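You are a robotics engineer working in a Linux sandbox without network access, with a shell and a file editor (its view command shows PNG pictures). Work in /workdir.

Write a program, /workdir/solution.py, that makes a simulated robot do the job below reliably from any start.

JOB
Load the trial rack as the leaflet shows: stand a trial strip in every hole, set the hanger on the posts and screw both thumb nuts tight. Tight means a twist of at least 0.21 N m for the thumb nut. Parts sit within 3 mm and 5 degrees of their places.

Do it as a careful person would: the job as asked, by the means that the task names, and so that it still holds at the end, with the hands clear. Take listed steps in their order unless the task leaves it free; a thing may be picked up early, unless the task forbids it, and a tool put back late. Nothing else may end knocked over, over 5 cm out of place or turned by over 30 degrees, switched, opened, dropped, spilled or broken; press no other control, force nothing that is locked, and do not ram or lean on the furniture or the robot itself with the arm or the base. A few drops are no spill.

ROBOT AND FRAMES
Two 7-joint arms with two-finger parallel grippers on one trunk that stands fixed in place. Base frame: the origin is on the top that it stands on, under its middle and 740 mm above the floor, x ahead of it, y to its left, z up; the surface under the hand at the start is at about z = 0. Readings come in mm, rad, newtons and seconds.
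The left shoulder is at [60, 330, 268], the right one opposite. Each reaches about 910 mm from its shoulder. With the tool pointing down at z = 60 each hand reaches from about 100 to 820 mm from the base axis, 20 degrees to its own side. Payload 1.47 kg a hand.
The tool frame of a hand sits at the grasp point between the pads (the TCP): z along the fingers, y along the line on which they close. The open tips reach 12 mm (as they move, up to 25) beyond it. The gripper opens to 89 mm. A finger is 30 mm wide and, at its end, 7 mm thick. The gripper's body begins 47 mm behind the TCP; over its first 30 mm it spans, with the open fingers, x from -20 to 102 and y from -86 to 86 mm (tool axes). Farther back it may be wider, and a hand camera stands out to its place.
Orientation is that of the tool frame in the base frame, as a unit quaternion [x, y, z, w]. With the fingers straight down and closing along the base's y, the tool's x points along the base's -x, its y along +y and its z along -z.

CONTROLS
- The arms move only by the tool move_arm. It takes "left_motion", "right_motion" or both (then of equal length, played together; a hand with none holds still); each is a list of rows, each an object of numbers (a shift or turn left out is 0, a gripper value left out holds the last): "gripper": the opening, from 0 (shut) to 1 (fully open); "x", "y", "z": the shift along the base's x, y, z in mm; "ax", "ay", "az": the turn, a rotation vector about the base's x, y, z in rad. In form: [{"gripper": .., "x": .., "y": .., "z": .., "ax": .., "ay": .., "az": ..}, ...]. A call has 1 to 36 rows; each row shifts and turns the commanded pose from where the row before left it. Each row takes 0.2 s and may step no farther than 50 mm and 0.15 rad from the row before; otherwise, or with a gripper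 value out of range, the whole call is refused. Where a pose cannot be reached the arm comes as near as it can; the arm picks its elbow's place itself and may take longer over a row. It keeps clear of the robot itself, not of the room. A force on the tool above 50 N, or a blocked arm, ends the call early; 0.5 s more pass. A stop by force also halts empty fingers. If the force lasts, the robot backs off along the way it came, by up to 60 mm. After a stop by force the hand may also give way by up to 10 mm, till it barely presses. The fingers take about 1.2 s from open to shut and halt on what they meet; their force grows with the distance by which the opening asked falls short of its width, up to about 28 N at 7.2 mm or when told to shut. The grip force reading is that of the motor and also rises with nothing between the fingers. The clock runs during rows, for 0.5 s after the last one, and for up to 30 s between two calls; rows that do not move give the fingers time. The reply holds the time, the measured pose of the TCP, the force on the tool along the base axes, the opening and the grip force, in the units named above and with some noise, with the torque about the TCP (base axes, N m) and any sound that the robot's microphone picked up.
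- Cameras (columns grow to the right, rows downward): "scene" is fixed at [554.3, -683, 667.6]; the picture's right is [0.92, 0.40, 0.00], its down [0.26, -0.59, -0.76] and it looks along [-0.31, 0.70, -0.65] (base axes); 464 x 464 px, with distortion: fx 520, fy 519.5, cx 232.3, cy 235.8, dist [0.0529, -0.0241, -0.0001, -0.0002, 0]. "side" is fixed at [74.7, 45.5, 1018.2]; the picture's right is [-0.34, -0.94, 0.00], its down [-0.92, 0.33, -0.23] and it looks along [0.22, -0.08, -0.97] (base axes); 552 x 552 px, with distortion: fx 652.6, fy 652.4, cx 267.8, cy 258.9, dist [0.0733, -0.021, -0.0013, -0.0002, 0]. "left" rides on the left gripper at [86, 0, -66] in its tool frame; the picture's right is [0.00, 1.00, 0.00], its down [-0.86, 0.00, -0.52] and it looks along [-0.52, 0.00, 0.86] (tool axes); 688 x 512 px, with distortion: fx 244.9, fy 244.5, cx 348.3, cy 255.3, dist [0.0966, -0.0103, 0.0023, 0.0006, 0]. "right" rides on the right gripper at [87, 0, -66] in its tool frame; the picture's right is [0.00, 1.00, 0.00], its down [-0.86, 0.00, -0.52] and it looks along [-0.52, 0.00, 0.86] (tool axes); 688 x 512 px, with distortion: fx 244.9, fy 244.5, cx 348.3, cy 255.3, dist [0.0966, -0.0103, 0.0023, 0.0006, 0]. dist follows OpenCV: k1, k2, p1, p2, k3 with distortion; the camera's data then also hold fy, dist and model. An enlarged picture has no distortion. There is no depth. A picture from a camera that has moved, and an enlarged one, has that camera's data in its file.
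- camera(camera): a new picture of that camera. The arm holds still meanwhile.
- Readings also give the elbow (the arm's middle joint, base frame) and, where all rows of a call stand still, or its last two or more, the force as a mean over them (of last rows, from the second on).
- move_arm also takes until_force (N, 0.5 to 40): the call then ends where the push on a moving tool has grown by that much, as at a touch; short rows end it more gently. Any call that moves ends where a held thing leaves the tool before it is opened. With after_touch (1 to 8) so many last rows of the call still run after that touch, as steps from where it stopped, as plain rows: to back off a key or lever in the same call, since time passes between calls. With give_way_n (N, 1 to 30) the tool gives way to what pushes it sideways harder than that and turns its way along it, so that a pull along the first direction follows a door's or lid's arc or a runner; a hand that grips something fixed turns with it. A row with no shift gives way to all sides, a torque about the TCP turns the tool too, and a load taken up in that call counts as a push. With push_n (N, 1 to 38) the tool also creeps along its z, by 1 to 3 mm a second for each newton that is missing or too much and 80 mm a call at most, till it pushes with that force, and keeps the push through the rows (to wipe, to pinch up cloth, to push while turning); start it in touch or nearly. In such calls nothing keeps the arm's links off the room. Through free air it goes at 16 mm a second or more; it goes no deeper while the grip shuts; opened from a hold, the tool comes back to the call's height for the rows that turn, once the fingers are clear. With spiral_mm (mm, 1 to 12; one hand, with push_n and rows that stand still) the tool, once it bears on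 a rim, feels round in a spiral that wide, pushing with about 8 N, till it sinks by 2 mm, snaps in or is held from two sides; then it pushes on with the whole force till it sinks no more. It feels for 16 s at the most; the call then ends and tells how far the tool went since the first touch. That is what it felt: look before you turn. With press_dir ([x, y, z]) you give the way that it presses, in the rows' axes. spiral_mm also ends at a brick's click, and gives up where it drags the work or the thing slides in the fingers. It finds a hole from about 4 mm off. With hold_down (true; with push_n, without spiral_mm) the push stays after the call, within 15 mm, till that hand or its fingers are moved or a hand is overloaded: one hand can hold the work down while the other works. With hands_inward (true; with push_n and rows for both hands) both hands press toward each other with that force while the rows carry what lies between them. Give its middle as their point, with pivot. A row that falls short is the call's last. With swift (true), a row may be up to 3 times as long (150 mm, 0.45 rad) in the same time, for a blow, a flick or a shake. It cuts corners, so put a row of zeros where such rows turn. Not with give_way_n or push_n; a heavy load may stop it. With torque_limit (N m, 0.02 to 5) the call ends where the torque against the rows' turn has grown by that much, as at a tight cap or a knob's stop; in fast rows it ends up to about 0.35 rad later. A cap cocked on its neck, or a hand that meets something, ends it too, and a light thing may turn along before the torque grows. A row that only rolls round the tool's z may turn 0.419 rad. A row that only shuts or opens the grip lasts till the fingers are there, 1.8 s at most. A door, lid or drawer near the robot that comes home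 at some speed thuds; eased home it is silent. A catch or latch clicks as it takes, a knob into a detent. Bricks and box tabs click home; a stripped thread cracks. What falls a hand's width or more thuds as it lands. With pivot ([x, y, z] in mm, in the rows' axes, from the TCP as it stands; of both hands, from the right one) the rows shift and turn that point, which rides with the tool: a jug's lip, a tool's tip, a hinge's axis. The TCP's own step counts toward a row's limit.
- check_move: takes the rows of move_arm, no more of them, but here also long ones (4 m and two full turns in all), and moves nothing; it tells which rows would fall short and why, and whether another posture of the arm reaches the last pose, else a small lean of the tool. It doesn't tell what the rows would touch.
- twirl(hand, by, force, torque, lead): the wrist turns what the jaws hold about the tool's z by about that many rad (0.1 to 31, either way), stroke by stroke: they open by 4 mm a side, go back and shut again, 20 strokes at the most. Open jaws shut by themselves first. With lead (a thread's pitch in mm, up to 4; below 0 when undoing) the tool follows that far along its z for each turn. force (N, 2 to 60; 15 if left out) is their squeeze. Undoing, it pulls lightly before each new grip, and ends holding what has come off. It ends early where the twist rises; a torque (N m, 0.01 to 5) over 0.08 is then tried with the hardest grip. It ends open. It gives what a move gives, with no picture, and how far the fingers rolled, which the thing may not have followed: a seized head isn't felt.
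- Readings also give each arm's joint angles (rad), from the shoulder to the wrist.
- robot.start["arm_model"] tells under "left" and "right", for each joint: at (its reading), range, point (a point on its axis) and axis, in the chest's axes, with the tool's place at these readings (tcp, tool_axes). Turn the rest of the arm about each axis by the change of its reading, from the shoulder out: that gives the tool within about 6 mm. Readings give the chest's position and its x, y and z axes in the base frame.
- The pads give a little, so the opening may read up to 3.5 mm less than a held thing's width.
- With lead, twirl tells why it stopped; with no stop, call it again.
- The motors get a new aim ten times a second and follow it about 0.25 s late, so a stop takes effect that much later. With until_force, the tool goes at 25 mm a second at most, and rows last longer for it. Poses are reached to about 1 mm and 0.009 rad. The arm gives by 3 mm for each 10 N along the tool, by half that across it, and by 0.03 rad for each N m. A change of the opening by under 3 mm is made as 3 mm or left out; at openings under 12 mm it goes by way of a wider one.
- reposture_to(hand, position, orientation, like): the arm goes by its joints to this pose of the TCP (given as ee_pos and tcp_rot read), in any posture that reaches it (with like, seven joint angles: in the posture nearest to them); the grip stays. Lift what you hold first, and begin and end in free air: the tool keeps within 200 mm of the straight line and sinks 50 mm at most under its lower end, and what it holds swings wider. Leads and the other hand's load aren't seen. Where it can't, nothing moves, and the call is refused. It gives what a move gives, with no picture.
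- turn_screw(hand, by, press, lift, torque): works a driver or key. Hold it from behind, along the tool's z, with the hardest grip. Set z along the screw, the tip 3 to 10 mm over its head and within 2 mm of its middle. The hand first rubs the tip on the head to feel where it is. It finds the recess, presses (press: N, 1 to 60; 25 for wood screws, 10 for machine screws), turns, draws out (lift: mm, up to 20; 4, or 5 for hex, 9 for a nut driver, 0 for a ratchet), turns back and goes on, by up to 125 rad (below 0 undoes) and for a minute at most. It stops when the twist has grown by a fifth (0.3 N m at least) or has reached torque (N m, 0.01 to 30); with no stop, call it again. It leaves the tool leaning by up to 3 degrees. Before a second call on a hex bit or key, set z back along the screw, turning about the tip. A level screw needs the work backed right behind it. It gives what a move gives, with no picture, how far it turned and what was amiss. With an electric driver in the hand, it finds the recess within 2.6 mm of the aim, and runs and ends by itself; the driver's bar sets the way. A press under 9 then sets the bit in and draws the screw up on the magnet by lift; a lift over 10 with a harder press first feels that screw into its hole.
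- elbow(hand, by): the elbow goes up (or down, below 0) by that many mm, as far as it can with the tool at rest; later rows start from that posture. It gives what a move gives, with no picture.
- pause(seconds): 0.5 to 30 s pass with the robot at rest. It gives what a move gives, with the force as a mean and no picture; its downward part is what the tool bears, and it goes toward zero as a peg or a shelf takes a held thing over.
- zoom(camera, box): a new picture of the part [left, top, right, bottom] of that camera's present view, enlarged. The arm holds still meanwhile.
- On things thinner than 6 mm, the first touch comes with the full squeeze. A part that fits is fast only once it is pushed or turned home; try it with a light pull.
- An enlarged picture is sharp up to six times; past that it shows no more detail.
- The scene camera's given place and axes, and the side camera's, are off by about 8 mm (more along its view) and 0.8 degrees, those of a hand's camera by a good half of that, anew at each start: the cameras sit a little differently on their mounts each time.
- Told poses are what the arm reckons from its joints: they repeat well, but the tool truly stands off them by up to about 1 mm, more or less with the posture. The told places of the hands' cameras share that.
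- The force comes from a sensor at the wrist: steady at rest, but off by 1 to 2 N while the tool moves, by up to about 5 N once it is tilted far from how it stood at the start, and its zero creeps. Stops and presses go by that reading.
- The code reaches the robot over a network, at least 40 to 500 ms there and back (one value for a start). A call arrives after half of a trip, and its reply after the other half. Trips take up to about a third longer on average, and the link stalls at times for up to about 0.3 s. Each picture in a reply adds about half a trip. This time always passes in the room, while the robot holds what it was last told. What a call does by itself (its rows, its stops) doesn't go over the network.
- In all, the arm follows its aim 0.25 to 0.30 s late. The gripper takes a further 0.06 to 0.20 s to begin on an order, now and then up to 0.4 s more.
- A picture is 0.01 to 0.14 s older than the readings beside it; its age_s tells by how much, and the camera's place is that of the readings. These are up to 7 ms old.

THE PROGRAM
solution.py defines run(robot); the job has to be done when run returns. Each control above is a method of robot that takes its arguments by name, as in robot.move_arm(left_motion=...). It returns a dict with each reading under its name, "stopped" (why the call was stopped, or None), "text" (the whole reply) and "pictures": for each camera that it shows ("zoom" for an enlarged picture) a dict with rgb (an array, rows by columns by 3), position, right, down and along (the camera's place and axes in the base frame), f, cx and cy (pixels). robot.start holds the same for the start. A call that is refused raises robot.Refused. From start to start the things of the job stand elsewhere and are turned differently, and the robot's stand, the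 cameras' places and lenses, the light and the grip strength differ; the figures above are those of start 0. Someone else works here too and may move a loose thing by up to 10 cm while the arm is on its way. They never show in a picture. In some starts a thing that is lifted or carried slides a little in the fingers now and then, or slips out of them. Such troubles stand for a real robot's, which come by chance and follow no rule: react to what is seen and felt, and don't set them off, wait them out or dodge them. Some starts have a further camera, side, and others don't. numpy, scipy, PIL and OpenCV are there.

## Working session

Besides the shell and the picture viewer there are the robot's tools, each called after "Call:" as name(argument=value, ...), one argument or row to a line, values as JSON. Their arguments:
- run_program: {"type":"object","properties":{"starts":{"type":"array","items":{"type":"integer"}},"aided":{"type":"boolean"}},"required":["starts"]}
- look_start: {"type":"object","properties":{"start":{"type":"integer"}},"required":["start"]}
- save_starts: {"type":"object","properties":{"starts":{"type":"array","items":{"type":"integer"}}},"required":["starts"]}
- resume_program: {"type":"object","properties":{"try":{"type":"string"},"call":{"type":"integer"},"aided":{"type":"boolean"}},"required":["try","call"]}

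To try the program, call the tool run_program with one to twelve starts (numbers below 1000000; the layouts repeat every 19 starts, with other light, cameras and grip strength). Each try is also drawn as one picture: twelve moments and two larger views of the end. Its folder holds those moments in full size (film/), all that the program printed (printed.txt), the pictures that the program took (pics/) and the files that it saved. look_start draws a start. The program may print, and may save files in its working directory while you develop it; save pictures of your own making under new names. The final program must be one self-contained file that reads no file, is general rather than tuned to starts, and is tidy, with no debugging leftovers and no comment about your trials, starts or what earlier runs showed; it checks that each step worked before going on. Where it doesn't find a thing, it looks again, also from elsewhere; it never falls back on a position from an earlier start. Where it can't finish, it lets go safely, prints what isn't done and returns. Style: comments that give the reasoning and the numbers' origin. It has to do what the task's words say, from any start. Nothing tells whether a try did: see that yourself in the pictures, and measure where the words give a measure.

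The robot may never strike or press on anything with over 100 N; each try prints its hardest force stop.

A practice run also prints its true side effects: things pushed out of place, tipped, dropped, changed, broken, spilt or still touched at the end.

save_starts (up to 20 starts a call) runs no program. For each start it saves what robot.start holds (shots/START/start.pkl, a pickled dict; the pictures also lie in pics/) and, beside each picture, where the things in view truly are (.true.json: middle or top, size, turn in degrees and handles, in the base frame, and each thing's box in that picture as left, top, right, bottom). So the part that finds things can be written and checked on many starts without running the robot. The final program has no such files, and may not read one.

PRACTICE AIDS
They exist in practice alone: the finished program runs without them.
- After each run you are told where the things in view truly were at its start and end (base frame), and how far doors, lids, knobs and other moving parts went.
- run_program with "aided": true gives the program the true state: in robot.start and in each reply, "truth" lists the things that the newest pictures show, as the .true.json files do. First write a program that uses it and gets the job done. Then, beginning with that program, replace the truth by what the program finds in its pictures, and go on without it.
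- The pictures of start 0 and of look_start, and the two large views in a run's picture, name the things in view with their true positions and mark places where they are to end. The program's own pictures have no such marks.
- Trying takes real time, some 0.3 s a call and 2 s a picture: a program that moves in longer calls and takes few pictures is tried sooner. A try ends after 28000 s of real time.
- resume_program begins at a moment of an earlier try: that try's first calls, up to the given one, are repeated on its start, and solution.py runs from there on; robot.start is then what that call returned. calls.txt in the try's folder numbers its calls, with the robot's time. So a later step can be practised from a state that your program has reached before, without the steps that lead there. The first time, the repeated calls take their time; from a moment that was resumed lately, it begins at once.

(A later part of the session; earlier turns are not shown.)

```bash
cd /workdir; cat src/job.py
```

```text
# top: height of the face when the part lies where expected. rise: TCP above that face in the
# grip. facings: of the camera, from the part's x. opening: before the grip. widths: the opening
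# that shows a good grip. hover: TCP above the grip for the last look. size: radius of that look.
Grip = namedtuple("Grip", "top rise facings opening widths hover size")
GRIPS = {STRIP: Grip(10, 19, (0, 180), 20, (3.3, 6.5), 55, 65),
         HANGER: Grip(3, 85, (90, 270), 40, (14, 18), 85, 125),
         NUT: Grip(14, 13, range(0, 360, 30), 44, (24, 30), 55, 35)}


def block(x, y, z):
    """Points through a box that is given by its ranges."""
    axes = [np.linspace(low, high, int((high - low) / 20) + 2) for low, high in (x, y, z)]
    return np.stack(np.meshgrid(*axes), axis=-1).reshape(-1, 3)


def outside_box(points, half_x, half_y, top):
    return np.max(np.c_[np.abs(points[:, :2]) - [half_x, half_y], points[:, 2] - top], axis=1).min()


def hand_points(opening):
    """The hand in the tool frame: fingers, their links, body, camera, and the box opposite."""
    finger = opening / 2 + 14
    return np.vstack([block((-15, 15), (-finger, finger), (-20, TIP)),
                      block((-18, 18), (-finger - 42, finger + 42), (-80, -25)),
                      block((-40, 40), (-45, 45), (-260, -50)),
                      block((40, 115), (-30, 30), (-100, -57)),
                      block((-70, -40), (-30, 30), (-160, -85))])


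class Job:
    def __init__(self, robot):
        self.robot = robot
        readings = dict(robot.start)
        self.arms = [Arm(robot, name, readings) for name in ("left", "right")]
        self.rack = None
        self.hanger = None                       # where it was last seen or put
        self.leads = {shape: [] for shape in GRIPS}  # rough poses of parts, yet to be checked
        self.blocked = []                        # grips on the way to which the hand met something

    def other(self, arm):
        return self.arms[arm is self.arms[0]]

    # ---- getting about

    def route(self, arm, goal):
        """Up, across and down, so that whatever hangs from the hand clears posts and hook."""
        highest = max(STUD_Z, HOOK_HEIGHT + (self.hanger.at[2] if self.hanger else 0))
        hang = max(TIP, arm.held(arm.shape.outline[:, :3])[:, 2].max()) if arm.held else TIP
        safe = highest + hang + 20
        ends = [pose.at_height(safe) for pose in (arm.pose, goal) if pose.at[2] < safe - 5]
        return [goal] if apart(arm.pose.at, goal.at) < 5 else ends + [goal]

    def travel(self, arm, goal, opening=None):
        arm.move(*self.route(arm, goal), opening=opening)

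    def park(self, arm):
        home = tool_pose([290, arm.side * 420, 330], arm.side * 90)
        if np.linalg.norm(arm.pose.at - home.at) > 30:
            self.travel(arm, home)

    def clearance(self, pose, shape):
        """How far the hand stays from rack, hanger, mast and arm bases; and from the leaflet,
        taken as a slope of 45 degrees from 125 mm beyond the rack, whatever its width."""
        points = pose(hand_points(GRIPS[shape].opening))
        at_rack = self.rack.local(points)
        gaps = [outside_box(at_rack, 48, 125, 25 - PLATE_Z), outside_box(at_rack, 31, 105, 0),
                outside_box(at_rack, 24, 105, STUD_Z - PLATE_Z),
                outside_box(points, 55, 42, 115), outside_box(points, 20, 20, 1000)]
        gaps += [np.hypot(*(points - arm.shoulder)[:, :2].T).min() - 55 for arm in self.arms]
        if self.hanger and shape is not HANGER:
            at_hanger = self.hanger.local(points)
            gaps += [outside_box(at_hanger, 55, 8, 35), outside_box(at_hanger, 8, 21, HOOK_HEIGHT)]
        return min(gaps), np.min(points[:, 2] - at_rack[:, 0] + 125) / np.sqrt(2)

    # ---- finding things

    def overviews(self, lookouts):
        """Yields a whole picture from each lookout on either side, and the middle of the
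        ground that it shows."""
        for arm in self.arms:
            self.park(self.other(arm))
            for x, y, z, facing in lookouts:
                pose = tool_pose([x, arm.side * y, z], arm.side * facing)
                self.travel(arm, pose, FULL_OPENING)
                yield arm, arm.look(), pose([-30, 0, z])

    def find_rack(self):
        """Finds the rack, calibrates both cameras on its holes and notes the parts in view."""
        for arm in self.arms:
            self.park(arm)
        views = []
        for lookouts in LOOKOUTS:
            views = list(self.overviews(lookouts))[::-1] + views
            for _, view, middle in views:
                for self.rack in RACK.spot(view, Pose(middle + PLATE_Z * UP), 250):
                    for arm in self.arms[::-1]:
                        self.calibrate(arm)
                    for shape in GRIPS:
                        self.note_leads(shape, views)
                    return
        raise GiveUp("the rack was not found")

    def calibrate(self, arm):
        """Turning the hand shows the camera's offset; moving it about shows its slant."""
        self.park(self.other(arm))
        views, racks = [], []
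        for facing, y, z in ((-90, 0, 190), (0, -70, 190), (0, 70, 190), (0, 0, 330),
                             (90, 0, 330), (90, -20, 190)):
            above = self.rack([0, arm.side * y, z - PLATE_Z])
            self.travel(arm, tool_pose(above, arm.side * facing), FULL_OPENING)
            view = arm.look(self.rack.at, 100)
            for rough in RACK.spot(view, Pose(self.rack.at), 35)[:1]:
                rack, share = RACK.fit(view, rough, (5, 5, 8, 1, 1, 2))
                if share > 0.6:
                    views.append(view)
                    racks.append(rack)
        if len(views) < 4:
            raise Retry("the rack's holes did not show clearly")
        arm.mount, arm.rack = calibrate(views, racks)
        self.rack = arm.rack

    def refind_rack(self, arm, view):
        """The rack has some play in its nest."""
        rack, share = RACK.fit(view, arm.rack, (1, 1, 0, 0, 0, 0.3))
        if share > 0.15:
            arm.rack = rack

    def note_leads(self, shape, views):
        leads = self.leads[shape] = []
        for arm, view, middle in views:
            view.pose = view.told * arm.mount
            for rough in shape.spot(view, Pose(middle + GRIPS[shape].top * UP), 330):
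                known = any(np.all(np.abs(lead.local(rough.at)[:2]) < [25, 14]) for lead in leads)
                if apart(rough.at, self.rack.at) < KIT_RADIUS and not known:
                    leads.append(rough)
        if shape is STRIP:  # tray by tray, freeing the far end first
            leads.sort(key=lambda lead: (lead.at[1] > 0, -lead.at[0]))
        else:
            leads.sort(key=lambda lead: apart(lead.at, self.rack.at))
        if shape is HANGER and leads:
            self.hanger = leads[0]

    def next_leads(self, shape):
        """Yields the noted leads, and new ones from ever more lookouts when they run out."""
        for lookouts in [()] + LOOKOUTS:
            if lookouts:
                self.note_leads(shape, self.overviews(lookouts))
            while self.leads[shape]:
                yield self.leads[shape].pop(0)

    def find_near(self, arm, shape, lead):
        """The exact pose of the part nearest to the lead, from a new picture, or None."""
        view = arm.look(lead.at, GRIPS[shape].size + 60)
        found = shape.spot(view, Pose(lead.at), 120)
        for rough in sorted(found, key=lambda pose: apart(pose.at, lead.at)):
            pose, share = shape.fit(view, rough, (5, 5, 10, 0, 0, 3))
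            if share > 0.65:
                return pose
        return None

    def find_hook(self, arm, hanger):
        """The hanger's pose with y toward the hook's open side. Seen along the plate, the
        black wire passes 10 mm beside the stem on one side, and on the other is the gap."""
        for end in sorted((140, -140), key=lambda x: apart(hanger([x, 0, 0]), (300, 0))):
            for turn in (0, 60, -60, 120, -120):
                camera = hanger([end, 0, 290])
                pose = tool_pose(camera, arm.bearing(camera) + turn) * Pose(-arm.camera_in_tool.at)
                if self.clearance(pose, HANGER)[0] > 25 and arm.can_reach(pose):
                    back = arm.pose
                    arm.move(pose)
                    view = arm.look(hanger(92 * UP), 40)
                    arm.move(back)
                    probes = [[(0, side * y, z) for y, z in ((8, 90), (10, 92), (11, 93))]
                              for side in (1, -1)]
                    gap, wire = view.sample(dark, hanger(probes)).mean(axis=1)
                    return hanger * Pose([0, 0, 0], about_z(180 if gap > wire else 0))
        return hanger

    # ---- picking up

    def choose_grip(self, arm, shape, part):
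        """The best tool pose for gripping the part that the arm can reach, or None. Upright if
        possible; close to the shoulder the hand has to lean away from it."""
        grip = GRIPS[shape]
        outward = arm.bearing(part.at)
        for slant in (0, 15, 25, 35):
            options = []
            for toward in (0, -45, 45, -90, 90, 180) if slant else (0,):
                lean = slant * about_z(outward + toward).apply([0, 1, 0])[:2]
                for facing in part.yaw + np.array(grip.facings):
                    pose = tool_pose(part.at, facing, lean) * Pose([0, 0, -grip.rise])
                    gap, leaflet_gap = self.clearance(pose, shape)
                    tried = any(apart(pose.at, old.at) < 5 and np.allclose(pose.axes, old.axes, atol=0.1)
                                for old in self.blocked)
                    if gap > 0 and abs(wrap(facing - outward)) < 168 and not tried:
                        roll = abs(wrap(facing - (arm.side * 90 if shape is STRIP else outward)))
                        options.append((roll / 30 + abs(toward) / 10 - min(gap, leaflet_gap, 15), pose))
            for _, pose in sorted(options, key=lambda option: option[0])[:12]:
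                if arm.can_reach(*self.route(arm, backed(pose, 170)), pose):
                    return pose
        return None

    def pick_up(self, shape):
        """Finds such a part and lifts it in an upright hand; returns the arm."""
        grip = GRIPS[shape]
        for arm in self.arms:
            if arm.held:
                return arm
        for lead in self.next_leads(shape):
            arm = self.arms[int(lead.at[1] < 0)]
            self.park(self.other(arm))
            pose = self.choose_grip(arm, shape, lead)
            if pose is None:
                continue
            self.travel(arm, backed(pose, 170), grip.opening)
            part = self.find_near(arm, shape, lead)
            if part:
                break
        else:
            raise GiveUp(f"no {shape.name} was found within reach")

        self.leads[shape].insert(0, part)
        if apart(part.at, lead.at) > 20 or abs(wrap(2 * (part.yaw - lead.yaw))) > 30:
            raise Retry(f"the {shape.name} is not where it was seen")
        if shape is HANGER:
            part = self.hanger = self.find_hook(arm, part)
        arm.move(backed(carried(pose, lead, part), grip.hover))
        part, share = shape.fit(arm.look(part.at, grip.size), part, (3, 3, 3, 0, 0, 2))
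        if share < 0.6:
            raise Retry(f"the {shape.name} has moved")
        if shape is not STRIP and abs(part.at[2] - grip.top) < 2:  # it stands on the table
            part = part.at_height(grip.top)
        goal = carried(pose, lead, part)
        arm.move(backed(goal, grip.hover - 5))
        if arm.feel(goal) > 7:
            self.blocked.append(goal)
            raise Retry(f"the hand met something above the {shape.name}")
        if not grip.widths[0] < arm.grip(0) < grip.widths[1]:
            arm.grip(grip.opening)
            raise Retry(f"the {shape.name} was not gripped squarely")
        arm.held, arm.shape = arm.pose.inverse() * part, shape
        self.leads[shape].pop(0)
        if goal.axes[2, 2] > -0.99:
            self.bring_out(arm, shape)
            return self.pick_up(shape)
        return arm

    def bring_out(self, arm, shape):
        """Carries a part from a leaning grip to the nearest place that allows an upright one."""
        part = arm.pose * arm.held
        for distance in range(30, 200, 30):
            for shift in ring(distance, 12)[[0, 1, -1, 2, -2, 3, -3]]:
                place = part.moved(shift)
                gap = self.clearance(arm.pose.moved(shift), shape)[0]
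                if apart(place.at, arm.shoulder) > 215 and gap > 10:
                    goal = arm.pose.moved(shift)
                    arm.move(arm.pose.moved(25 * UP), goal.moved(25 * UP))
                    arm.sink(goal.at[2], 2)
                    arm.grip(GRIPS[shape].opening)
                    arm.move(backed(arm.pose, 60))
                    self.leads[shape].insert(0, place)
                    return
        raise GiveUp(f"there is no room to regrip the {shape.name}")

    # ---- fitting

    def seat(self, arm, sight, depth, enough):
        """Lowers the held part into or onto its place, by `depth` or `enough` at least.

        `sight` takes how much higher than expected the last touch came, looks, and returns the
        tool pose that puts the part just at the mouth, and the part's leading point in the tool.
        After a miss the hand lifts off and tries a little to the side."""
        early = 0.0
        offsets = np.vstack([np.zeros((2, 3)), ring(0.9, 6), ring(1.8, 10)])
        for number, offset in enumerate(offsets):
            if number % 4 == 0 or abs(early) > 0.7:
                mouth, point = sight(early)
            arm.move(mouth.moved(offset + 7 * UP))
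            arm.settle(point, mouth(point) + offset)
            level = mouth.at[2]
            if not arm.sink(level - 4, 1):
                arm.sink(level - depth - 1, 2)
            sunk = level - arm.pose.at[2]
            if sunk > enough:
                return
            early = -sunk if sunk < 4 else 0.0
            arm.move(arm.pose.at_height(level + 10))
        raise GiveUp(f"the {arm.shape.name} did not go into place")

    def hand_over(self, giver):
        """A strip lies flat and has to stand, so one hand turns it upright and the other takes
        its top end from above. Returns the arm that then holds it."""
        taker, side = self.other(giver), giver.side
        middle = np.array([330, side * max(190, side * self.rack.at[1] + 170), 200])
        level = tool_pose(middle, side * 90, (-side * 90, 0)) * Pose([0, 0, -20])
        giver.move(*self.route(giver, tool_pose(level.at, side * 90)), level)
        giver.look(middle, 60)
        strip = (giver.pose * giver.held).moved(taker.rack.at - giver.rack.at)
        top = max(strip([[45, 0, -1], [-45, 0, -1]]), key=lambda end: end[2])
        top[0] = giver.pose([0, 0, 20])[0] + taker.rack.at[0] - giver.rack.at[0]
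        pose = tool_pose(top + (TIP - 18) * UP, -side * 90)
        self.travel(taker, pose.moved(45 * UP), 22)
        taker.move(pose)
        low, high = GRIPS[STRIP].widths
        if not low < taker.grip(0) < high:
            raise Retry("the second hand missed the strip")
        taker.held = hanging([1, 0, TIP + 72], 0)
        taker.shape = HANGING
        giver.grip(20)
        giver.move(backed(giver.pose, 60))
        return taker

    def stand_strip(self, hole):
        arm = self.pick_up(STRIP)
        if arm.shape is STRIP:
            arm = self.hand_over(arm)
        self.park(self.other(arm))
        facing = arm.rack.yaw + arm.side * 90

        def sight(early):
            # Over the rack's centre line the strip's end shows against bare plate.
            camera = (arm.camera_in_tool * arm.mount).at
            backdrop = arm.rack([0, arm.side * np.clip(arm.side * hole[1] - 28, -45, 30), 0])
            end = arm.held([81, 0, 0])
            self.travel(arm, tool_pose(backdrop, facing) * Pose(-end - (end - camera) / 3))
            view = arm.look(arm.pose(end + [15, 0, 0]), 50)
            self.refind_rack(arm, view)
            seen, share = HANGING.fit(view, arm.pose * arm.held, (2, 2, 0, 0, 0, 0))
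            if share < 0.75:
                raise Retry("the strip's end did not show clearly")
            # The picture gives the line of sight to the end, and the length its place on it.
            ray = arm.pose.local(seen([81, 0, 0])) - camera
            end = camera + ray * (end[2] + early - camera[2]) / ray[2]
            tilt = np.degrees(np.arctan2(end[0] - 1, end[2] - TIP + 9))
            tilt -= np.clip(tilt, -1.5, 1.5)  # that much may be the handover's sideways error
            arm.held = hanging(end, tilt)
            end = arm.held([81, 0, -1])
            upright = Pose([0, 0, 0], Rot.from_euler("y", -tilt, degrees=True))
            return tool_pose(arm.rack(hole), facing) * upright * Pose(-end), end

        self.seat(arm, sight, STRIP_DEPTH, 38)
        arm.grip(12.5)
        arm.move(arm.pose.at_height(200))

    def strip_stands(self, hole):
        arm = self.nearest_arm()
        self.travel(arm, tool_pose(arm.rack(hole + 140 * UP), arm.rack.yaw + arm.side * 90))
        view = arm.look(arm.rack(hole), 60)
        probes = hole + np.array([[(x, 0, z) for z in range(14, 30)] for x in (0, -5.5, 5.5)])
        middle, *sides = view.sample(colour, arm.rack(probes)).mean(axis=1)
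        return np.linalg.norm(middle - sides, axis=1).min() > 0.2

    def nearest_arm(self):
        arm = min(self.arms, key=lambda arm: apart(arm.pose.at, self.rack.at))
        self.park(self.other(arm))
        return arm

    def set_hanger(self):
        arm = self.pick_up(HANGER)
        self.hanger = None

        def sight(_):
            self.travel(arm, hanger_place(arm.rack, STUD_Z + 20) * arm.held.inverse())
            view = arm.look(arm.pose(arm.held.at), 100)
            self.refind_rack(arm, view)
            hanger, share = HANGER.fit(view, arm.pose * arm.held, (3, 3, 3, 1, 1, 2))
            if share < 0.45:
                raise Retry("the hanger did not show clearly in the hand")
            arm.held = arm.pose.inverse() * hanger
            return hanger_place(arm.rack, STUD_Z) * arm.held.inverse(), arm.held.at

        self.seat(arm, sight, STUD_Z - SHOULDER_Z, 15)
        self.hanger = hanger_place(arm.rack, SHOULDER_Z)
        arm.grip(36)

    def hanger_sits(self):
        arm = self.nearest_arm()
        place = self.hanger = hanger_place(arm.rack, SHOULDER_Z)
        facing = arm.rack.yaw + (0 if abs(arm.pose.yaw) < 90 else 180)
        self.travel(arm, tool_pose(place(180 * UP), facing) * Pose([50, 0, 0]))
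        view = arm.look(place.at - 20 * UP, 100)
        self.refind_rack(arm, view)
        seen, share = HANGER.fit(view, place, (2, 2, 3, 0, 2, 1))
        return share > 0.45 and np.linalg.norm(seen.at - place.at) < 3

    def screw_nut(self, end):
        arm = self.pick_up(NUT)
        stud = arm.rack([0, end * POST_Y, STUD_Z - PLATE_Z])

        # The camera must not swing through the hook, nor the wrist through its stop.
        outward = arm.bearing(stud)
        hook = wrap(arm.rack.yaw - end * 90 - outward)
        arcs = outward + np.array([(155, hook + 50), (hook - 50, -155)])
        first, last = max(arcs, key=lambda arc: arc[0] - arc[1])

        def sight(early):
            self.travel(arm, tool_pose(stud + 45 * UP, first))
            guess = arm.pose * arm.held * Pose([0, 0, early])
            nut, share = NUT.fit(arm.look(guess.at, 40), guess, (2, 2, 0, 0, 0, 0))
            if share < 0.5:
                raise Retry("the nut did not show clearly in the hand")
            arm.held = arm.pose.inverse() * nut
            bore = arm.held([0, 0, -14])
            return tool_pose(stud, first) * Pose(-bore), bore

        self.seat(arm, sight, 9, 6)
        arm.grip(37)
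        arm.move(tool_pose(stud + 15 * UP, first))
        arm.settle([0, 0, TIP], stud)
        for _ in range(int(10 * 360 / (first - last))):
            arm.grip(0)
            snug = arm.turn(last - first, 0.15, torque_limit=0.1)
            arm.grip(37)
            arm.turn((first - arm.pose.yaw + 20) % 360 - 20, 0.4)
            if snug:
                break
        zero = arm.read("wrist_torque")[2]
        arm.grip(0)
        for _ in range(20):
            arm.turn(-4, 0.03)
            if arm.read("wrist_torque")[2] - zero > 0.35:
                break
        arm.grip(37)

    def nut_sits(self, end):
        arm = self.nearest_arm()
        place = Pose(arm.rack([0, end * POST_Y, SHOULDER_Z + 17 - PLATE_Z]))
        near = apart(arm.pose.at, place.at) < 5
        self.travel(arm, tool_pose(place.at + 90 * UP, arm.pose.yaw if near else 0))
        seen, share = NUT.fit(arm.look(place.at, 35), place, (2, 2, 3, 0, 0, 0))
        return share > 0.6 and np.linalg.norm(seen.at - place.at) < 3

    def attempt(self, step, done, *arguments):
        for _ in range(6):
            try:
                step(*arguments)
            except Retry as trouble:
                print(f"Trying again: {trouble}.")
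            if not any(arm.held for arm in self.arms) and done(*arguments):
                return
        raise GiveUp("it failed again and again")


def hanging(end, tilt):
    """Tool-frame pose of a strip that hangs with its end there, tilted toward the camera."""
    straight = Rot.from_matrix([[0, 0, 1], [0, -1, 0], [1, 0, 0]])
    return Pose(end, Rot.from_euler("y", tilt, degrees=True) * straight) * Pose([-81, 0, 0])


def hanger_place(rack, z):
    """The hanger over the posts, its underside at that height and its hook open to the
    side of the seven strips."""
    return rack * Pose([0, 0, z + HANGER.thickness - PLATE_Z], about_z(90))


def backed(pose, distance):
    """The tool pose drawn back along the fingers."""
    return pose * Pose([0, 0, -distance])


def carried(pose, before, after):
    """The tool pose, moved along with a part that looks the same after half a turn."""
    turn = about_z(wrap(2 * (after.yaw - before.yaw)) / 2)
    return Pose(after.at, turn) * pose.moved(-before.at)


KIT_RADIUS = 470.0
# TCP places (x, y, z) and facings for the left hand; mirrored for the right.
LOOKOUTS = [[(290, 420, 330, 90), (290, 170, 330, 90)],
            [(500, 330, 330, 90), (470, 110, 330, 90), (190, 110, 330, 90)],
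            [(290, 420, 290, 0), (290, 230, 290, 0), (290, 60, 290, 0)]]


def run(robot):
    job = Job(robot)
    try:
        job.attempt(job.find_rack, lambda: all(arm.rack for arm in job.arms))
        for hole in HOLES:
            job.attempt(job.stand_strip, job.strip_stands, hole)
        job.attempt(job.set_hanger, job.hanger_sits)
        for end in (1, -1):
            job.attempt(job.screw_nut, job.nut_sits, end)
    except GiveUp as reason:
        print(f"Not done: {reason}")
    for arm in job.arms:
        job.park(arm)
```

```bash
cd /workdir; cat src/dev.py src/mk.sh src/ed.py src/ds.py z.sh src/t2.py; ls runs | tail -20; ls runs/020_start38 runs/020_start38/film
```

```text
# ---------------- development wrapper
import pickle,sys,traceback,builtins,time
np.set_printoptions(precision=2,suppress=True,linewidth=250)
def log(*a):
    with open('log.txt','a') as f: builtins.print(*a,file=f)
def print(*a): log('PRINT',*a); builtins.print('[%d]'%N[0],*a)
six=lambda p:np.r_[p.at,p.rot.as_rotvec(degrees=True)]
N=[0]; PICS=[]; TRUTH={}; JOB=[]
def where():
    f=sys._getframe(2); o=[]
    while f and f.f_code.co_name not in('run','attempt'): o.append(f.f_code.co_name); f=f.f_back
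    return '<'.join(x for x in o if x not in('play','w'))
class Proxy:
    def __init__(s,r): s.r=r; s.start=r.start; s.Refused=r.Refused; s.seen=set(); s.last=r.start; s.note(r.start,True)
    def note(s,r,quiet=False):
        for t in r.get('truth',[]):
            k=(t['name'],tuple(t['centre']),t['yaw'],t['tilt'])
            if k not in s.seen and not quiet: log('      T',*k)
            s.seen.add(k)
    def __getattr__(s,k):
        def call(**kw):
            w=where()
            try: r=getattr(s.r,k)(**kw)
            except Exception as e: log('EXC',k,w,e); raise
            N[0]+=1
            h='left' if 'left_motion' in kw or kw.get('camera')=='left' else 'right' if 'right_motion' in kw or 'camera' in kw else sys._getframe(1).f_locals['self'].name
            if k=='zoom':
                a=[a for a in JOB[0].arms if a.name==h][0]
                PICS.append(dict({q:v for q,v in r['pictures']['zoom'].items() if q!='rgb'},n=N[0],cam=h,tag=w,mount=six(a.mount),tool=six(a.pose),held=a.held and six(a.held),rack=a.rack and six(a.rack),truth=r.get('truth'))); log(N[0],'ZOOM',len(PICS)-1,h,w); s.note(r)
            elif k=='check_move': log(N[0],'check',h,r['text'][:170].replace('\n',' ') if 'fall short' in r['text'] else 'ok')
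            else:
                P=Pose(r[h+'_ee_pos'],Rot.from_quat(r[h+'_tcp_rot'])); f,l=facing_and_lean(P)
                ex=[x for x in r['text'].split('\n') if x and not x.startswith(('left','right','chest','clock','stopped','truth'))]
                log(N[0],'%.0f'%r['clock'],h[0].upper(),w,P.at,'%.1f'%f,l.round(1),'F',*r[h+'_ft_force'],'Tz',r[h+'_wrist_torque'][2],'op',r[h+'_opening'],'q7',r[h+'_joint angles'][6],'STOP '+r['stopped'][:70] if r['stopped'] else '',*ex)
            return r
        return call
_fit=Shape.fit
def fit(s,views,guess,*a,**k):
    p,q=_fit(s,views,guess,*a,**k)
    if 'note_leads' not in where(): log('      fit',s.name,p.at,'yaw %.1f'%p.yaw,'d',six(guess.inverse()*p),'share %.2f'%q)
    return p,q
Shape.fit=fit
_init=Job.__init__
def init(s,r): _init(s,r); JOB.append(s)
Job.__init__=init
_nl=Job.note_leads
def nl(s,shape,*a):
    r=_nl(s,shape,*a); log('      leads',shape.name,[l.at.round().astype(int).tolist() for l in s.leads[shape]]); return r
Job.note_leads=nl
_run=run
def run(robot):
    t0=time.time()
    try: (globals().get('test') or _run)(Proxy(robot))
    except Exception: print(traceback.format_exc()[-900:])
    finally: pickle.dump(PICS,open('log.pkl','wb')); builtins.print('real %.0f s'%(time.time()-t0))
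#!/bin/bash
# mk.sh [test file]: assemble solution.py with the development wrapper
cd /workdir/src; cat core.py vis.py shp.py arm.py job.py dev.py $1 > ../solution.py; python3 -m pyflakes ../solution.py 2>/dev/null | grep -i undefined; python3 -c "exec(open('../solution.py').read())"
def sub(f,old,new):
    s=open(f).read(); assert s.count(old)==1,(f,s.count(old),old[:60]); open(f,'w').write(s.replace(old,new))
def between(f,a,b,new):
    s=open(f).read(); i=s.index(a); j=s.index(b,i+1) if b else len(s); open(f,'w').write(s[:i]+new+s[j:])
import glob,pickle,os,time
D=os.path.dirname(os.path.abspath(__file__))
exec(open(D+'/main.py').read() if os.path.exists(D+'/main.py') else ''.join(open(D+'/'+f).read() for f in('core.py','vis.py','shp.py')))
np.set_printoptions(precision=2,suppress=True,linewidth=170)
I=Pose([0,0,0])
def load(pat='../runs/01[67]_start*'):
    for d in sorted(glob.glob(pat)):
        L,T=pickle.load(open(d+'/log.pkl','rb'))[:2]; yield int(d.split('start')[1]),L,T
def tile(ims,cols,out):
    h=max(i.shape[0] for i in ims); w=max(i.shape[1] for i in ims); rows=-(-len(ims)//cols)
    W=np.zeros((rows*h,cols*w,3),np.uint8)
    for k,i in enumerate(ims):
        i=np.nan_to_num(i).clip(0,255).astype(np.uint8); i=i if i.ndim==3 else np.dstack([i]*3)
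        W[k//cols*h:k//cols*h+i.shape[0],k%cols*w:k%cols*w+i.shape[1]]=i
    cv2.imwrite(out,W[...,::-1])
def patch(v,pose,hx,hy,res,tint=None):
    x,y=np.meshgrid(np.arange(-hx,hx,res),np.arange(hy,-hy,-res)); return v.sample(tint or(lambda r:r),pose(np.dstack([x,y,0*x])))
six=lambda p:np.r_[p.at,p.rot.as_rotvec(degrees=True)]
#!/bin/bash
# z.sh cols width run:idx ...
c=$1; w=$2; shift 2; fs=""
for a in "$@"; do r=${a%%:*}; for i in $(echo ${a##*:} | tr , ' '); do fs="$fs $(ls -v /workdir/runs/$r/pics/*zoom.png | sed -n "$((i+1))p")"; done; done
python3 /workdir/mont.py /workdir/v/m1.png $c $w $fs
def test(robot):
    job = Job(robot)
    job.attempt(job.find_rack)
    for hole in HOLES[:2]:
        job.attempt(job.stand_strip, hole)
    job.leads[STRIP]=job.leads[STRIP][4:]
    for hole in HOLES[-1:]:
        job.attempt(job.stand_strip, hole)
    job.attempt(job.set_hanger)
    posts = [1, -1]
    for _ in range(2):
        job.attempt(job.screw_nut, posts)
017_start20
017_start21
017_start28
017_start30
017_start32
017_start35
017_start44
017_start48
018_start22
018_start27
018_start29
019_start22
020_start38
020_start39
020_start41
020_start47
020_start49
020_start51
020_start54
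020_start55
runs/020_start38:
calls.txt
film
film.png
log.pkl
log.txt
pics
printed.txt
solution.py

runs/020_start38/film:
00_0s.png
01_39s.png
02_96s.png
03_138s.png
04_201s.png
05_312s.png
06_431s.png
07_667s.png
08_779s.png
09_913s.png
10_1124s.png
11_1285s.png
```

View /workdir/runs/020_start38/film.png

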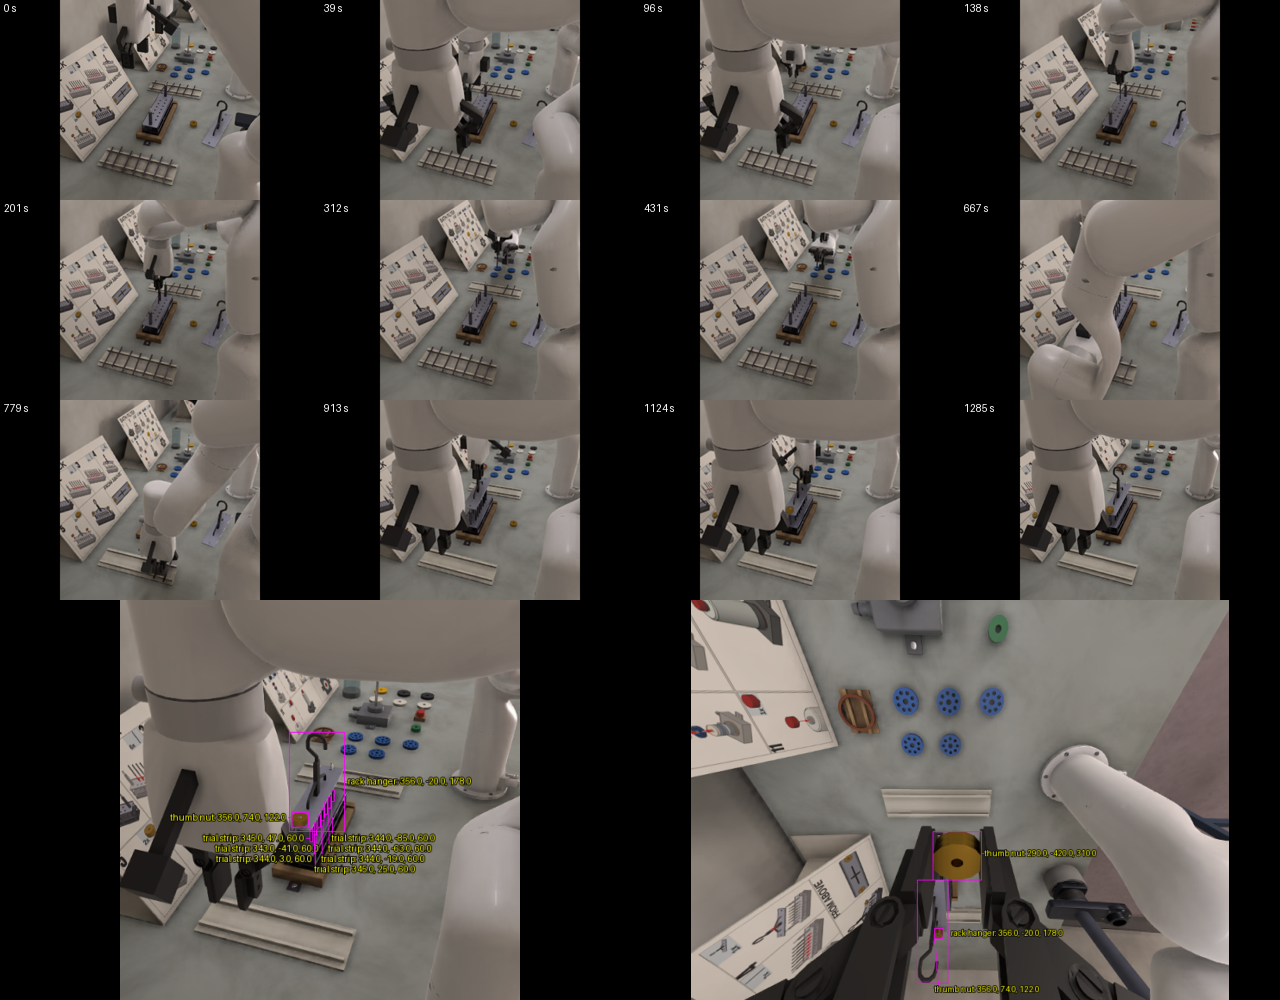

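```bash
cd /workdir; cat runs/020_start38/printed.txt; grep -n "screw_nut" runs/020_start38/log.txt | head -3; awk '/set_hanger/{f=1} f' runs/020_start38/log.txt | cut -c1-170 | sed -n 1,140p
```

```text
[394] Trying again: the strip's end did not show clearly.
[871] Not done: the nut did not go into place
real 2098 s
863:627 932 R move<travel<pick_up<screw_nut [219.4 -35.6 196. ] 59.9 [-0.2 -0.1] F 1.4 0.2 0.2 Tz 0.02 op 43.5 q7 -0.871 
864:628 933 R rest<look<find_near<pick_up<screw_nut [219.8 -36.1 196.6] 60.0 [-0.1 -0.2] F 1.1 0.2 0.1 Tz 0.01 op 43.5 q7 -0.873 
865:629 ZOOM 92 right look<find_near<pick_up<screw_nut
595 886 R move<travel<pick_up<set_hanger [125.7 -45.3 257.9] -11.9 [-0.1 -0.2] F 1.2 0.1 0.0 Tz 0.01 op 40.0 q7 0.654 
596 887 R rest<look<find_near<pick_up<set_hanger [125.9 -45.3 257.9] -12.2 [-0.3  0.2] F 1.4 0.0 0.1 Tz 0.01 op 40.0 q7 0.658 
597 ZOOM 87 right look<find_near<pick_up<set_hanger
      fit hanger [124.89 -45.32   3.17] yaw 77.1 d [ 0.29  1.19  0.17  0.    0.   -0.93] share 0.95
598 check right ok
599 890 R move<find_hook<pick_up<set_hanger [136.2   7.3 226.8] 77.1 [-0.1  0.3] F 1.5 0.1 0.2 Tz 0.02 op 40.0 q7 -0.892 
600 891 R rest<look<find_hook<pick_up<set_hanger [136.2   7.1 226.6] 77.1 [0.  0.3] F 1.3 0.2 0.2 Tz 0.01 op 40.0 q7 -0.894 
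601 ZOOM 88 right look<find_hook<pick_up<set_hanger
602 894 R move<find_hook<pick_up<set_hanger [126.8 -45.7 258.3] -12.3 [-0.5  0. ] F 1.2 0.3 0.2 Tz 0.01 op 40.0 q7 0.452 
603 896 R move<pick_up<set_hanger [124.3 -45.7 172.4] -12.6 [-0.2  0.3] F 1.2 0.2 0.3 Tz 0.01 op 40.0 q7 0.487 
604 897 R rest<look<pick_up<set_hanger [124.2 -45.6 173.1] -12.6 [-0.2  0.3] F 1.2 0.1 0.1 Tz 0.01 op 40.0 q7 0.487 
605 ZOOM 89 right look<pick_up<set_hanger
      fit hanger [124.55 -45.49   3.22] yaw -102.9 d [ 0.24 -0.3   0.05  0.    0.    0.03] share 0.93
606 898 R move<pick_up<set_hanger [124.4 -45.  168.3] -13.1 [-0.  -0.3] F 1.3 0.0 0.3 Tz 0.01 op 40.0 q7 0.501 
607 902 R feel<pick_up<set_hanger [124.6 -44.9  88.1] -13.1 [0.3 0.3] F 1.2 0.7 0.1 Tz 0.01 op 40.0 q7 0.574 
608 903 R grip<pick_up<set_hanger [124.5 -44.9  87.7] -13.1 [0.2 0.3] F 1.1 -0.6 0.9 Tz 0.04 op 16.0 q7 0.574 
609 910 R move<travel<sight<seat<set_hanger [356.5 -20.4 237.7] 179.7 [-0.  -0.1] F 1.1 0.1 -2.1 Tz 0.01 op 16.0 q7 -2.681 
610 911 R rest<look<sight<seat<set_hanger [356.4 -20.5 237.6] 179.7 [-0.  -0.1] F 1.2 0.1 -2.3 Tz 0.01 op 16.0 q7 -2.679 
611 ZOOM 90 right look<sight<seat<set_hanger
      T rack hanger (356.0, -20.0, 216.0) -90.0 0
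      fit rack [355.97 -20.01  60.  ] yaw -0.2 d [-0.04 -0.33  0.    0.    0.    0.01] share 0.75
      fit hanger [355.82 -20.26 152.75] yaw 89.7 d [-0.44  0.05 -0.15 -0.21 -0.23 -0.11] share 0.70
612 912 R move<seat<set_hanger [357.2 -20.  224.4] -180.0 [-0.5 -0.2] F 1.3 0.1 -2.1 Tz 0.01 op 16.0 q7 -2.677 
613 913 R rest<settle<seat<set_hanger [357.1 -20.1 224.5] -179.9 [-0.5 -0.2] F 1.3 0.1 -2.2 Tz 0.01 op 16.0 q7 -2.677 
614 914 R settle<seat<set_hanger [357.1 -20.4 224.1] 180.0 [0.5 0.1] F 1.2 0.0 -2.2 Tz 0.01 op 16.0 q7 -2.69 
615 915 R rest<settle<seat<set_hanger [357.1 -20.3 224.2] -179.9 [0.5 0.1] F 1.2 0.1 -2.1 Tz 0.01 op 16.0 q7 -2.69 
616 915 R settle<seat<set_hanger [356.2 -20.6 222.9] -179.9 [-0.2  0.5] F 1.3 0.2 -2.2 Tz 0.01 op 16.0 q7 -2.683 
617 916 R rest<settle<seat<set_hanger [356.7 -20.8 223. ] -180.0 [-0.1  0.5] F 1.3 0.2 -2.3 Tz 0.01 op 16.0 q7 -2.683 
618 917 R settle<seat<set_hanger [355.9 -21.  222.3] 180.0 [ 0.6 -0.5] F 0.8 0.3 -2.2 Tz 0.01 op 16.0 q7 -2.695 
619 920 R sink<seat<set_hanger [356.4 -21.1 212.3] 180.0 [ 0.6 -0.5] F 1.4 0.1 -2.1 Tz 0.02 op 16.0 q7 -2.693 
620 922 R sink<seat<set_hanger [356.3 -20.8 200.4] -180.0 [ 0.5 -0.3] F 1.4 -0.1 -1.3 Tz 0.02 op 16.0 q7 -2.688 STOP stopped in row 7 (right hand): the force on the tool 
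621 923 R rest<sink<seat<set_hanger [356.3 -20.5 200.5] -180.0 [ 0.5 -0.3] F 1.2 0.1 -1.5 Tz 0.0 op 16.0 q7 -2.69 
622 924 R grip<set_hanger [356.4 -20.5 200.5] -180.0 [ 0.5 -0.3] F 1.2 0.1 0.3 Tz 0.01 op 35.5 q7 -2.69 
623 926 R move<travel<hanger_sits [306.7 -20.4 294.3] 179.7 [ 0.1 -0.1] F 1.4 0.0 0.0 Tz 0.01 op 35.5 q7 -2.69 
624 927 R rest<look<hanger_sits [305.8 -20.5 294.5] 179.8 [0.  0.1] F 1.3 0.1 0.0 Tz 0.01 op 35.5 q7 -2.69 
625 ZOOM 91 right look<hanger_sits
      T trial strip (345.0, -86.0, 60.0) -83.0 90
      T trial strip (345.0, -65.0, 60.0) -84.0 90
      T trial strip (344.0, -42.0, 60.0) -83.0 90
      T trial strip (345.0, -20.0, 60.0) -84.0 90
      T trial strip (344.0, 2.0, 60.0) -84.0 90
      T trial strip (344.0, 24.0, 60.0) -83.0 90
      T trial strip (344.0, 45.0, 60.0) -84.0 90
      T trial strip (366.0, 34.0, 60.0) 96.0 90
      T trial strip (366.0, 13.0, 60.0) 97.0 90
      T trial strip (366.0, -9.0, 60.0) 96.0 90
      T trial strip (367.0, -31.0, 60.0) 96.0 90
      T trial strip (366.0, -53.0, 60.0) 98.0 90
      T trial strip (366.0, -75.0, 60.0) 98.0 90
      T rack hanger (355.0, -20.0, 178.0) -90.0 0
      fit rack [356.29 -19.52  60.  ] yaw -0.2 d [0.33 0.5  0.   0.   0.   0.02] share 0.46
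      fit hanger [356.43 -18.92 114.42] yaw 89.8 d [ 1.09 -0.46 -0.58  0.    0.5  -0.03] share 0.53
626 check right ok
627 932 R move<travel<pick_up<screw_nut [219.4 -35.6 196. ] 59.9 [-0.2 -0.1] F 1.4 0.2 0.2 Tz 0.02 op 43.5 q7 -0.871 
628 933 R rest<look<find_near<pick_up<screw_nut [219.8 -36.1 196.6] 60.0 [-0.1 -0.2] F 1.1 0.2 0.1 Tz 0.01 op 43.5 q7 -0.873 
629 ZOOM 92 right look<find_near<pick_up<screw_nut
      fit nut [218.2  -33.85  14.98] yaw 0.0 d [0.2  0.15 0.98 0.   0.   0.  ] share 1.00
630 934 R move<pick_up<screw_nut [218.5 -34.3  82.5] 60.0 [-0.3 -0. ] F 1.3 0.0 0.1 Tz 0.0 op 43.5 q7 -0.895 
631 935 R rest<look<pick_up<screw_nut [218.5 -34.2  82.8] 60.0 [-0.1 -0.2] F 1.2 0.3 0.2 Tz 0.01 op 43.5 q7 -0.895 
632 ZOOM 93 right look<pick_up<screw_nut
      fit nut [217.66 -34.04  14.27] yaw 0.0 d [-0.55 -0.18 -0.71  0.    0.    0.  ] share 1.00
633 936 R move<pick_up<screw_nut [217.  -33.2  76.8] 60.0 [0.2 0.5] F 1.3 0.2 0.2 Tz 0.01 op 43.5 q7 -0.901 
634 939 R feel<pick_up<screw_nut [218.1 -34.3  26.6] 59.9 [-0.3 -0. ] F 1.2 0.1 0.2 Tz 0.01 op 43.5 q7 -0.901 
635 940 R grip<pick_up<screw_nut [218.1 -34.3  26.7] 59.9 [-0.1 -0.1] F 1.2 0.3 0.2 Tz 0.01 op 27.5 q7 -0.901 
636 947 R move<travel<sight<seat<screw_nut [357.8  73.2 175.7] -151.4 [0.2 0.2] F 1.6 -0.3 -0.4 Tz 0.01 op 27.5 q7 -2.971 
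637 948 R rest<look<sight<seat<screw_nut [357.1  73.3 175.1] -151.4 [0.1 0.1] F 1.4 0.1 -0.5 Tz 0.01 op 27.5 q7 -2.969 
638 ZOOM 94 right look<sight<seat<screw_nut
      T thumb nut (357.0, 74.0, 156.0) -144.0 0
      fit nut [357.71  74.01 163.  ] yaw 148.7 d [ 0.9  -0.92  0.    0.    0.    0.  ] share 0.87
639 949 R move<seat<screw_nut [356.3  72.5 163.4] -151.5 [0.1 0.1] F 1.3 0.2 -0.4 Tz 0.01 op 27.5 q7 -2.979 
640 950 R rest<settle<seat<screw_nut [356.   72.5 163.5] -151.4 [0.1 0.1] F 1.3 0.2 -0.3 Tz 0.01 op 27.5 q7 -2.979 
641 953 R sink<seat<screw_nut [355.   72.6 151.3] -151.4 [0.1 0.1] F 1.3 0.2 -0.4 Tz 0.02 op 27.5 q7 -2.953 
642 954 R sink<seat<screw_nut [355.6  72.4 147.3] -151.4 [0.1 0.1] F 1.0 -0.1 0.5 Tz 0.02 op 27.5 q7 -2.96 STOP stopped in row 3 (right hand): the force on the tool chang
643 955 R rest<sink<seat<screw_nut [355.6  72.4 147.3] -151.4 [0.1 0.1] F 1.1 0.1 0.4 Tz 0.02 op 27.5 q7 -2.96 
644 956 R grip<screw_nut [355.5  73.3 147.2] -151.4 [0.1 0.1] F 1.4 0.1 -0.1 Tz 0.01 op 36.4 q7 -2.958 
645 957 R move<screw_nut [357.2  73.2 144.8] -151.3 [-0.1 -0.1] F 1.5 0.0 -0.3 Tz 0.01 op 36.4 q7 -2.962 
646 958 R rest<settle<screw_nut [356.7  73.2 145.3] -151.3 [-0.1 -0.1] F 1.3 0.1 -0.1 Tz 0.01 op 36.4 q7 -2.962 
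647 959 R settle<screw_nut [356.6  72.9 143.9] -151.3 [0.1 0.5] F 1.1 0.1 -0.1 Tz 0.01 op 36.4 q7 -2.974 
648 960 R rest<settle<screw_nut [356.8  72.9 144.2] -151.3 [0.3 0.6] F 1.3 0.1 0.0 Tz 0.01 op 36.4 q7 -2.974 
649 961 R settle<screw_nut [357.2  72.7 143.3] -151.3 [1.3 0.5] F 1.4 0.2 0.0 Tz 0.01 op 36.4 q7 -2.981 
650 962 R rest<settle<screw_nut [356.7  73.1 143.3] -151.3 [1.5 0.3] F 1.3 0.2 -0.1 Tz 0.02 op 36.4 q7 -2.979 
651 963 R grip<screw_nut [356.9  72.9 143.4] -151.3 [1.4 0.2] F 1.5 -0.5 0.1 Tz 0.01 op 27.5 q7 -2.979 
652 970 R turn<screw_nut [356.   73.4 142.8] -39.9 [-0.4  1.1] F 1.1 2.3 0.1 Tz -0.02 op 27.5 q7 0.941 
653 971 R grip<screw_nut [356.7  72.7 143.4] -39.9 [-1.   1.1] F 1.3 0.2 -0.1 Tz 0.01 op 37.6 q7 0.946 
654 974 R turn<screw_nut [356.2  73.4 143.4] -151.0 [1.1 0.3] F 0.9 0.0 -0.1 Tz 0.01 op 37.6 q7 -2.979 
655 975 R grip<screw_nut [356.8  72.6 143.5] -151.2 [1.  0.3] F 2.9 -1.9 0.2 Tz 0.03 op 26.9 q7 -2.978 
656 982 R turn<screw_nut [357.  73. 143.] -40.0 [-0.5  1. ] F 1.2 -0.9 -0.1 Tz 0.0 op 26.0 q7 0.939 
657 982 R grip<screw_nut [357.   73.1 143. ] -40.0 [-0.9  0.8] F 1.2 0.2 -0.1 Tz 0.01 op 37.2 q7 0.944 
658 986 R turn<screw_nut [356.6  73.2 143.3] -151.4 [1.4 0.6] F 1.5 0.0 0.0 Tz 0.02 op 37.2 q7 -2.985 
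659 987 R grip<screw_nut [356.8  72.8 142.9] -151.4 [1.3 0.5] F 2.0 -1.3 0.2 Tz 0.02 op 28.1 q7 -2.985 
660 994 R turn<screw_nut [356.   73.3 142.4] -40.4 [-0.5  1.2] F 1.0 2.3 -0.1 Tz -0.02 op 28.1 q7 0.948 
661 996 R grip<screw_nut [356.5  72.8 142.7] -40.4 [-0.5  1.2] F 1.2 0.2 -0.1 Tz 0.01 op 36.7 q7 0.948 
662 999 R turn<screw_nut [357.1  72.8 143.2] -151.1 [1.1 0.3] F 1.2 0.0 -0.5 Tz 0.02 op 36.7 q7 -2.983 
663 1000 R grip<screw_nut [357.4  72.8 143.3] -151.0 [1.  0.1] F 2.7 -1.5 0.4 Tz 0.01 op 25.7 q7 -2.983 
664 1007 R turn<screw_nut [355.9  73.7 143.1] -40.0 [-0.5  1. ] F 0.7 2.8 -0.1 Tz 0.04 op 26.0 q7 0.942 
665 1008 R grip<screw_nut [356.1  72.5 143.1] -40.0 [-0.5  1. ] F 1.1 0.3 -0.1 Tz 0.01 op 36.7 q7 0.941 
666 1011 R turn<screw_nut [356.8  73.1 142.8] -151.0 [1.4 0.2] F 1.4 0.2 0.0 Tz 0.01 op 36.7 q7 -2.988 
667 1013 R grip<screw_nut [356.9  72.9 142.8] -151.3 [1.4 0.1] F 1.5 -0.2 0.2 Tz 0.02 op 28.1 q7 -2.986 
668 1019 R turn<screw_nut [356.   72.9 142.4] -40.0 [-0.7  1.2] F 0.8 1.0 0.0 Tz 0.0 op 28.1 q7 0.939 
669 1020 R grip<screw_nut [356.9  73.  143.2] -40.0 [-0.7  1.2] F 1.2 0.2 -0.1 Tz 0.0 op 36.7 q7 0.939 
670 1023 R turn<screw_nut [357.   73.2 143.9] -151.3 [1.2 0.4] F 1.3 0.3 -0.2 Tz 0.01 op 36.7 q7 -2.985 
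671 1025 R grip<screw_nut [357.3  72.8 143.7] -151.5 [1.1 0.4] F 2.7 -1.7 0.2 Tz 0.0 op 26.0 q7 -2.983 
672 1032 R turn<screw_nut [355.9  73.9 143.1] -40.2 [-0.5  1. ] F -0.1 3.4 -0.3 Tz 0.03 op 26.0 q7 0.942 
673 1033 R grip<screw_nut [357.1  72.6 142.9] -40.4 [-0.5  1. ] F 1.3 0.2 -0.1 Tz 0.01 op 37.2 q7 0.941 
674 1036 R turn<screw_nut [356.9  72.5 143.2] -151.0 [1.4 0.4] F 1.1 -0.1 -0.1 Tz 0.0 op 37.2 q7 -2.998 
675 1038 R grip<screw_nut [357.2  72.8 143.1] -151.2 [1.3 0.3] F 1.6 -0.7 0.0 Tz 0.03 op 28.1 q7 -2.993 
676 1044 R turn<screw_nut [356.3  72.9 142.5] -39.8 [-0.5  1. ] F 0.3 1.9 0.0 Tz -0.01 op 28.1 q7 0.93 
677 1045 R grip<screw_nut [356.7  72.8 142.9] -39.8 [-0.9  0.9] F 1.3 0.0 0.0 Tz 0.0 op 36.7 q7 0.934 
678 1048 R turn<screw_nut [357.   73.1 143. ] -151.6 [1.6 0.4] F 1.3 0.1 0.0 Tz 0.01 op 36.7 q7 -2.986 
679 1049 R grip<screw_nut [356.9  72.2 142.8] -151.8 [1.2 0.3] F 1.9 -2.4 0.5 Tz -0.02 op 26.0 q7 -2.981 
680 1056 R turn<screw_nut [356.5  72.9 142.5] -40.4 [-0.5  1.4] F -1.3 0.0 0.1 Tz 0.0 op 26.0 q7 0.941 
681 1058 R grip<screw_nut [356.7  73.  143.4] -40.4 [-1.   1.2] F 1.2 0.3 -0.1 Tz 0.01 op 37.2 q7 0.948 
682 1060 R turn<screw_nut [356.4  73.3 143.1] -151.1 [1.4 0.5] F 1.3 0.2 -0.1 Tz 0.01 op 37.2 q7 -2.993 
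683 1062 R grip<screw_nut [357.2  72.2 143.2] -151.4 [1.4 0.4] F 2.5 -2.1 0.6 Tz 0.0 op 28.1 q7 -2.991 
684 1067 R turn<screw_nut [355.6  73.2 143.1] 35.7 [-1.1 -0.2] F -0.7 -0.1 0.0 Tz -0.08 op 28.1 q7 -0.286 STOP stopped in row 21 (right hand): the torque grew by the amou
685 1068 R grip<screw_nut [355.9  73.1 143.1] 35.7 [-1.1 -0.2] F 1.3 0.2 0.0 Tz 0.0 op 36.7 q7 -0.288 
686 1071 R turn<screw_nut [355.9  72.9 142.7] -150.6 [1.3 0.1] F 1.2 0.2 0.1 Tz 0.01 op 36.7 q7 -2.995 
687 1072 R grip<screw_nut [356.   72.6 142.6] -151.3 [ 1.3 -0. ] F 1.6 -1.1 0.7 Tz 0.0 op 28.1 q7 -2.985 
688 1073 R turn<screw_nut [356.   72.6 142.6] -154.7 [ 1.2 -0.1] F 1.7 -2.5 0.7 Tz 0.12 op 28.1 q7 -2.925 
689 1074 R turn<screw_nut [356.   72.7 142.6] -158.9 [ 1.1 -0.1] F 1.6 -2.3 0.8 Tz 0.12 op 28.1 q7 -2.855 
690 1076 R turn<screw_nut [355.9  72.8 142.6] -162.5 [ 1.1 -0.3] F 1.6 -0.5 0.4 Tz 0.15 op 28.1 q7 -2.791 
691 1077 R turn<screw_nut [355.7  72.8 142.6] -166.9 [ 1.  -0.5] F 1.3 0.3 0.0 Tz 0.07 op 27.5 q7 -2.733 
692 1078 R turn<screw_nut [355.6  72.8 142.5] -170.9 [ 1.1 -0.5] F 0.8 0.3 0.4 Tz 0.06 op 27.2 q7 -2.665 
693 1079 R turn<screw_nut [355.5  72.9 142.5] -174.8 [ 1.  -0.8] F 1.1 0.6 0.4 Tz 0.01 op 26.9 q7 -2.597 
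694 1080 R turn<screw_nut [355.6  72.9 142.6] -178.6 [ 1.  -0.8] F 1.8 1.0 0.0 Tz 0.16 op 26.0 q7 -2.538 
695 1082 R turn<screw_nut [355.6  73.  142.6] 177.5 [ 0.8 -0.7] F 1.1 0.3 -0.1 Tz 0.21 op 26.0 q7 -2.473 
696 1083 R turn<screw_nut [355.6  73.1 142.6] 173.5 [ 0.8 -0.7] F 1.6 0.8 0.0 Tz 0.27 op 26.0 q7 -2.409 
697 1084 R turn<screw_nut [355.6  73.1 142.6] 169.9 [ 0.6 -0.9] F 1.2 0.3 0.0 Tz 0.29 op 26.0 q7 -2.363 
698 1085 R turn<screw_nut [355.5  73.1 142.6] 165.7 [ 0.7 -0.9] F 2.1 0.6 -0.1 Tz 0.34 op 26.0 q7 -2.295 
699 1086 R turn<screw_nut [355.8  73.4 142.6] 161.9 [ 0.7 -0.8] F 1.6 0.0 0.6 Tz 0.43 op 26.0 q7 -2.234 
700 1088 R grip<screw_nut [355.8  73.3 142.5] 160.9 [ 0.7 -0.8] F 1.3 0.4 0.0 Tz 0.01 op 37.2 q7 -2.218 
701 1088 R move<travel<nut_sits [356.7  73.7 219.4] 161.0 [ 0.2 -0. ] F 0.8 0.2 0.1 Tz 0.01 op 37.2 q7 -2.142 
702 1090 R rest<look<nut_sits [356.9  73.5 219.5] 161.0 [ 0. -0.] F 1.1 0.3 -0.2 Tz 0.01 op 37.2 q7 -2.142 
703 ZOOM 95 right look<nut_sits
      T trial strip (344.0, -85.0, 60.0) 161.0 90
      T trial strip (344.0, -63.0, 60.0) 161.0 90
      T trial strip (343.0, -41.0, 60.0) 161.0 90
      T trial strip (344.0, -19.0, 60.0) 161.0 90
      T trial strip (344.0, 3.0, 60.0) 161.0 90
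      T trial strip (345.0, 25.0, 60.0) 161.0 90
```

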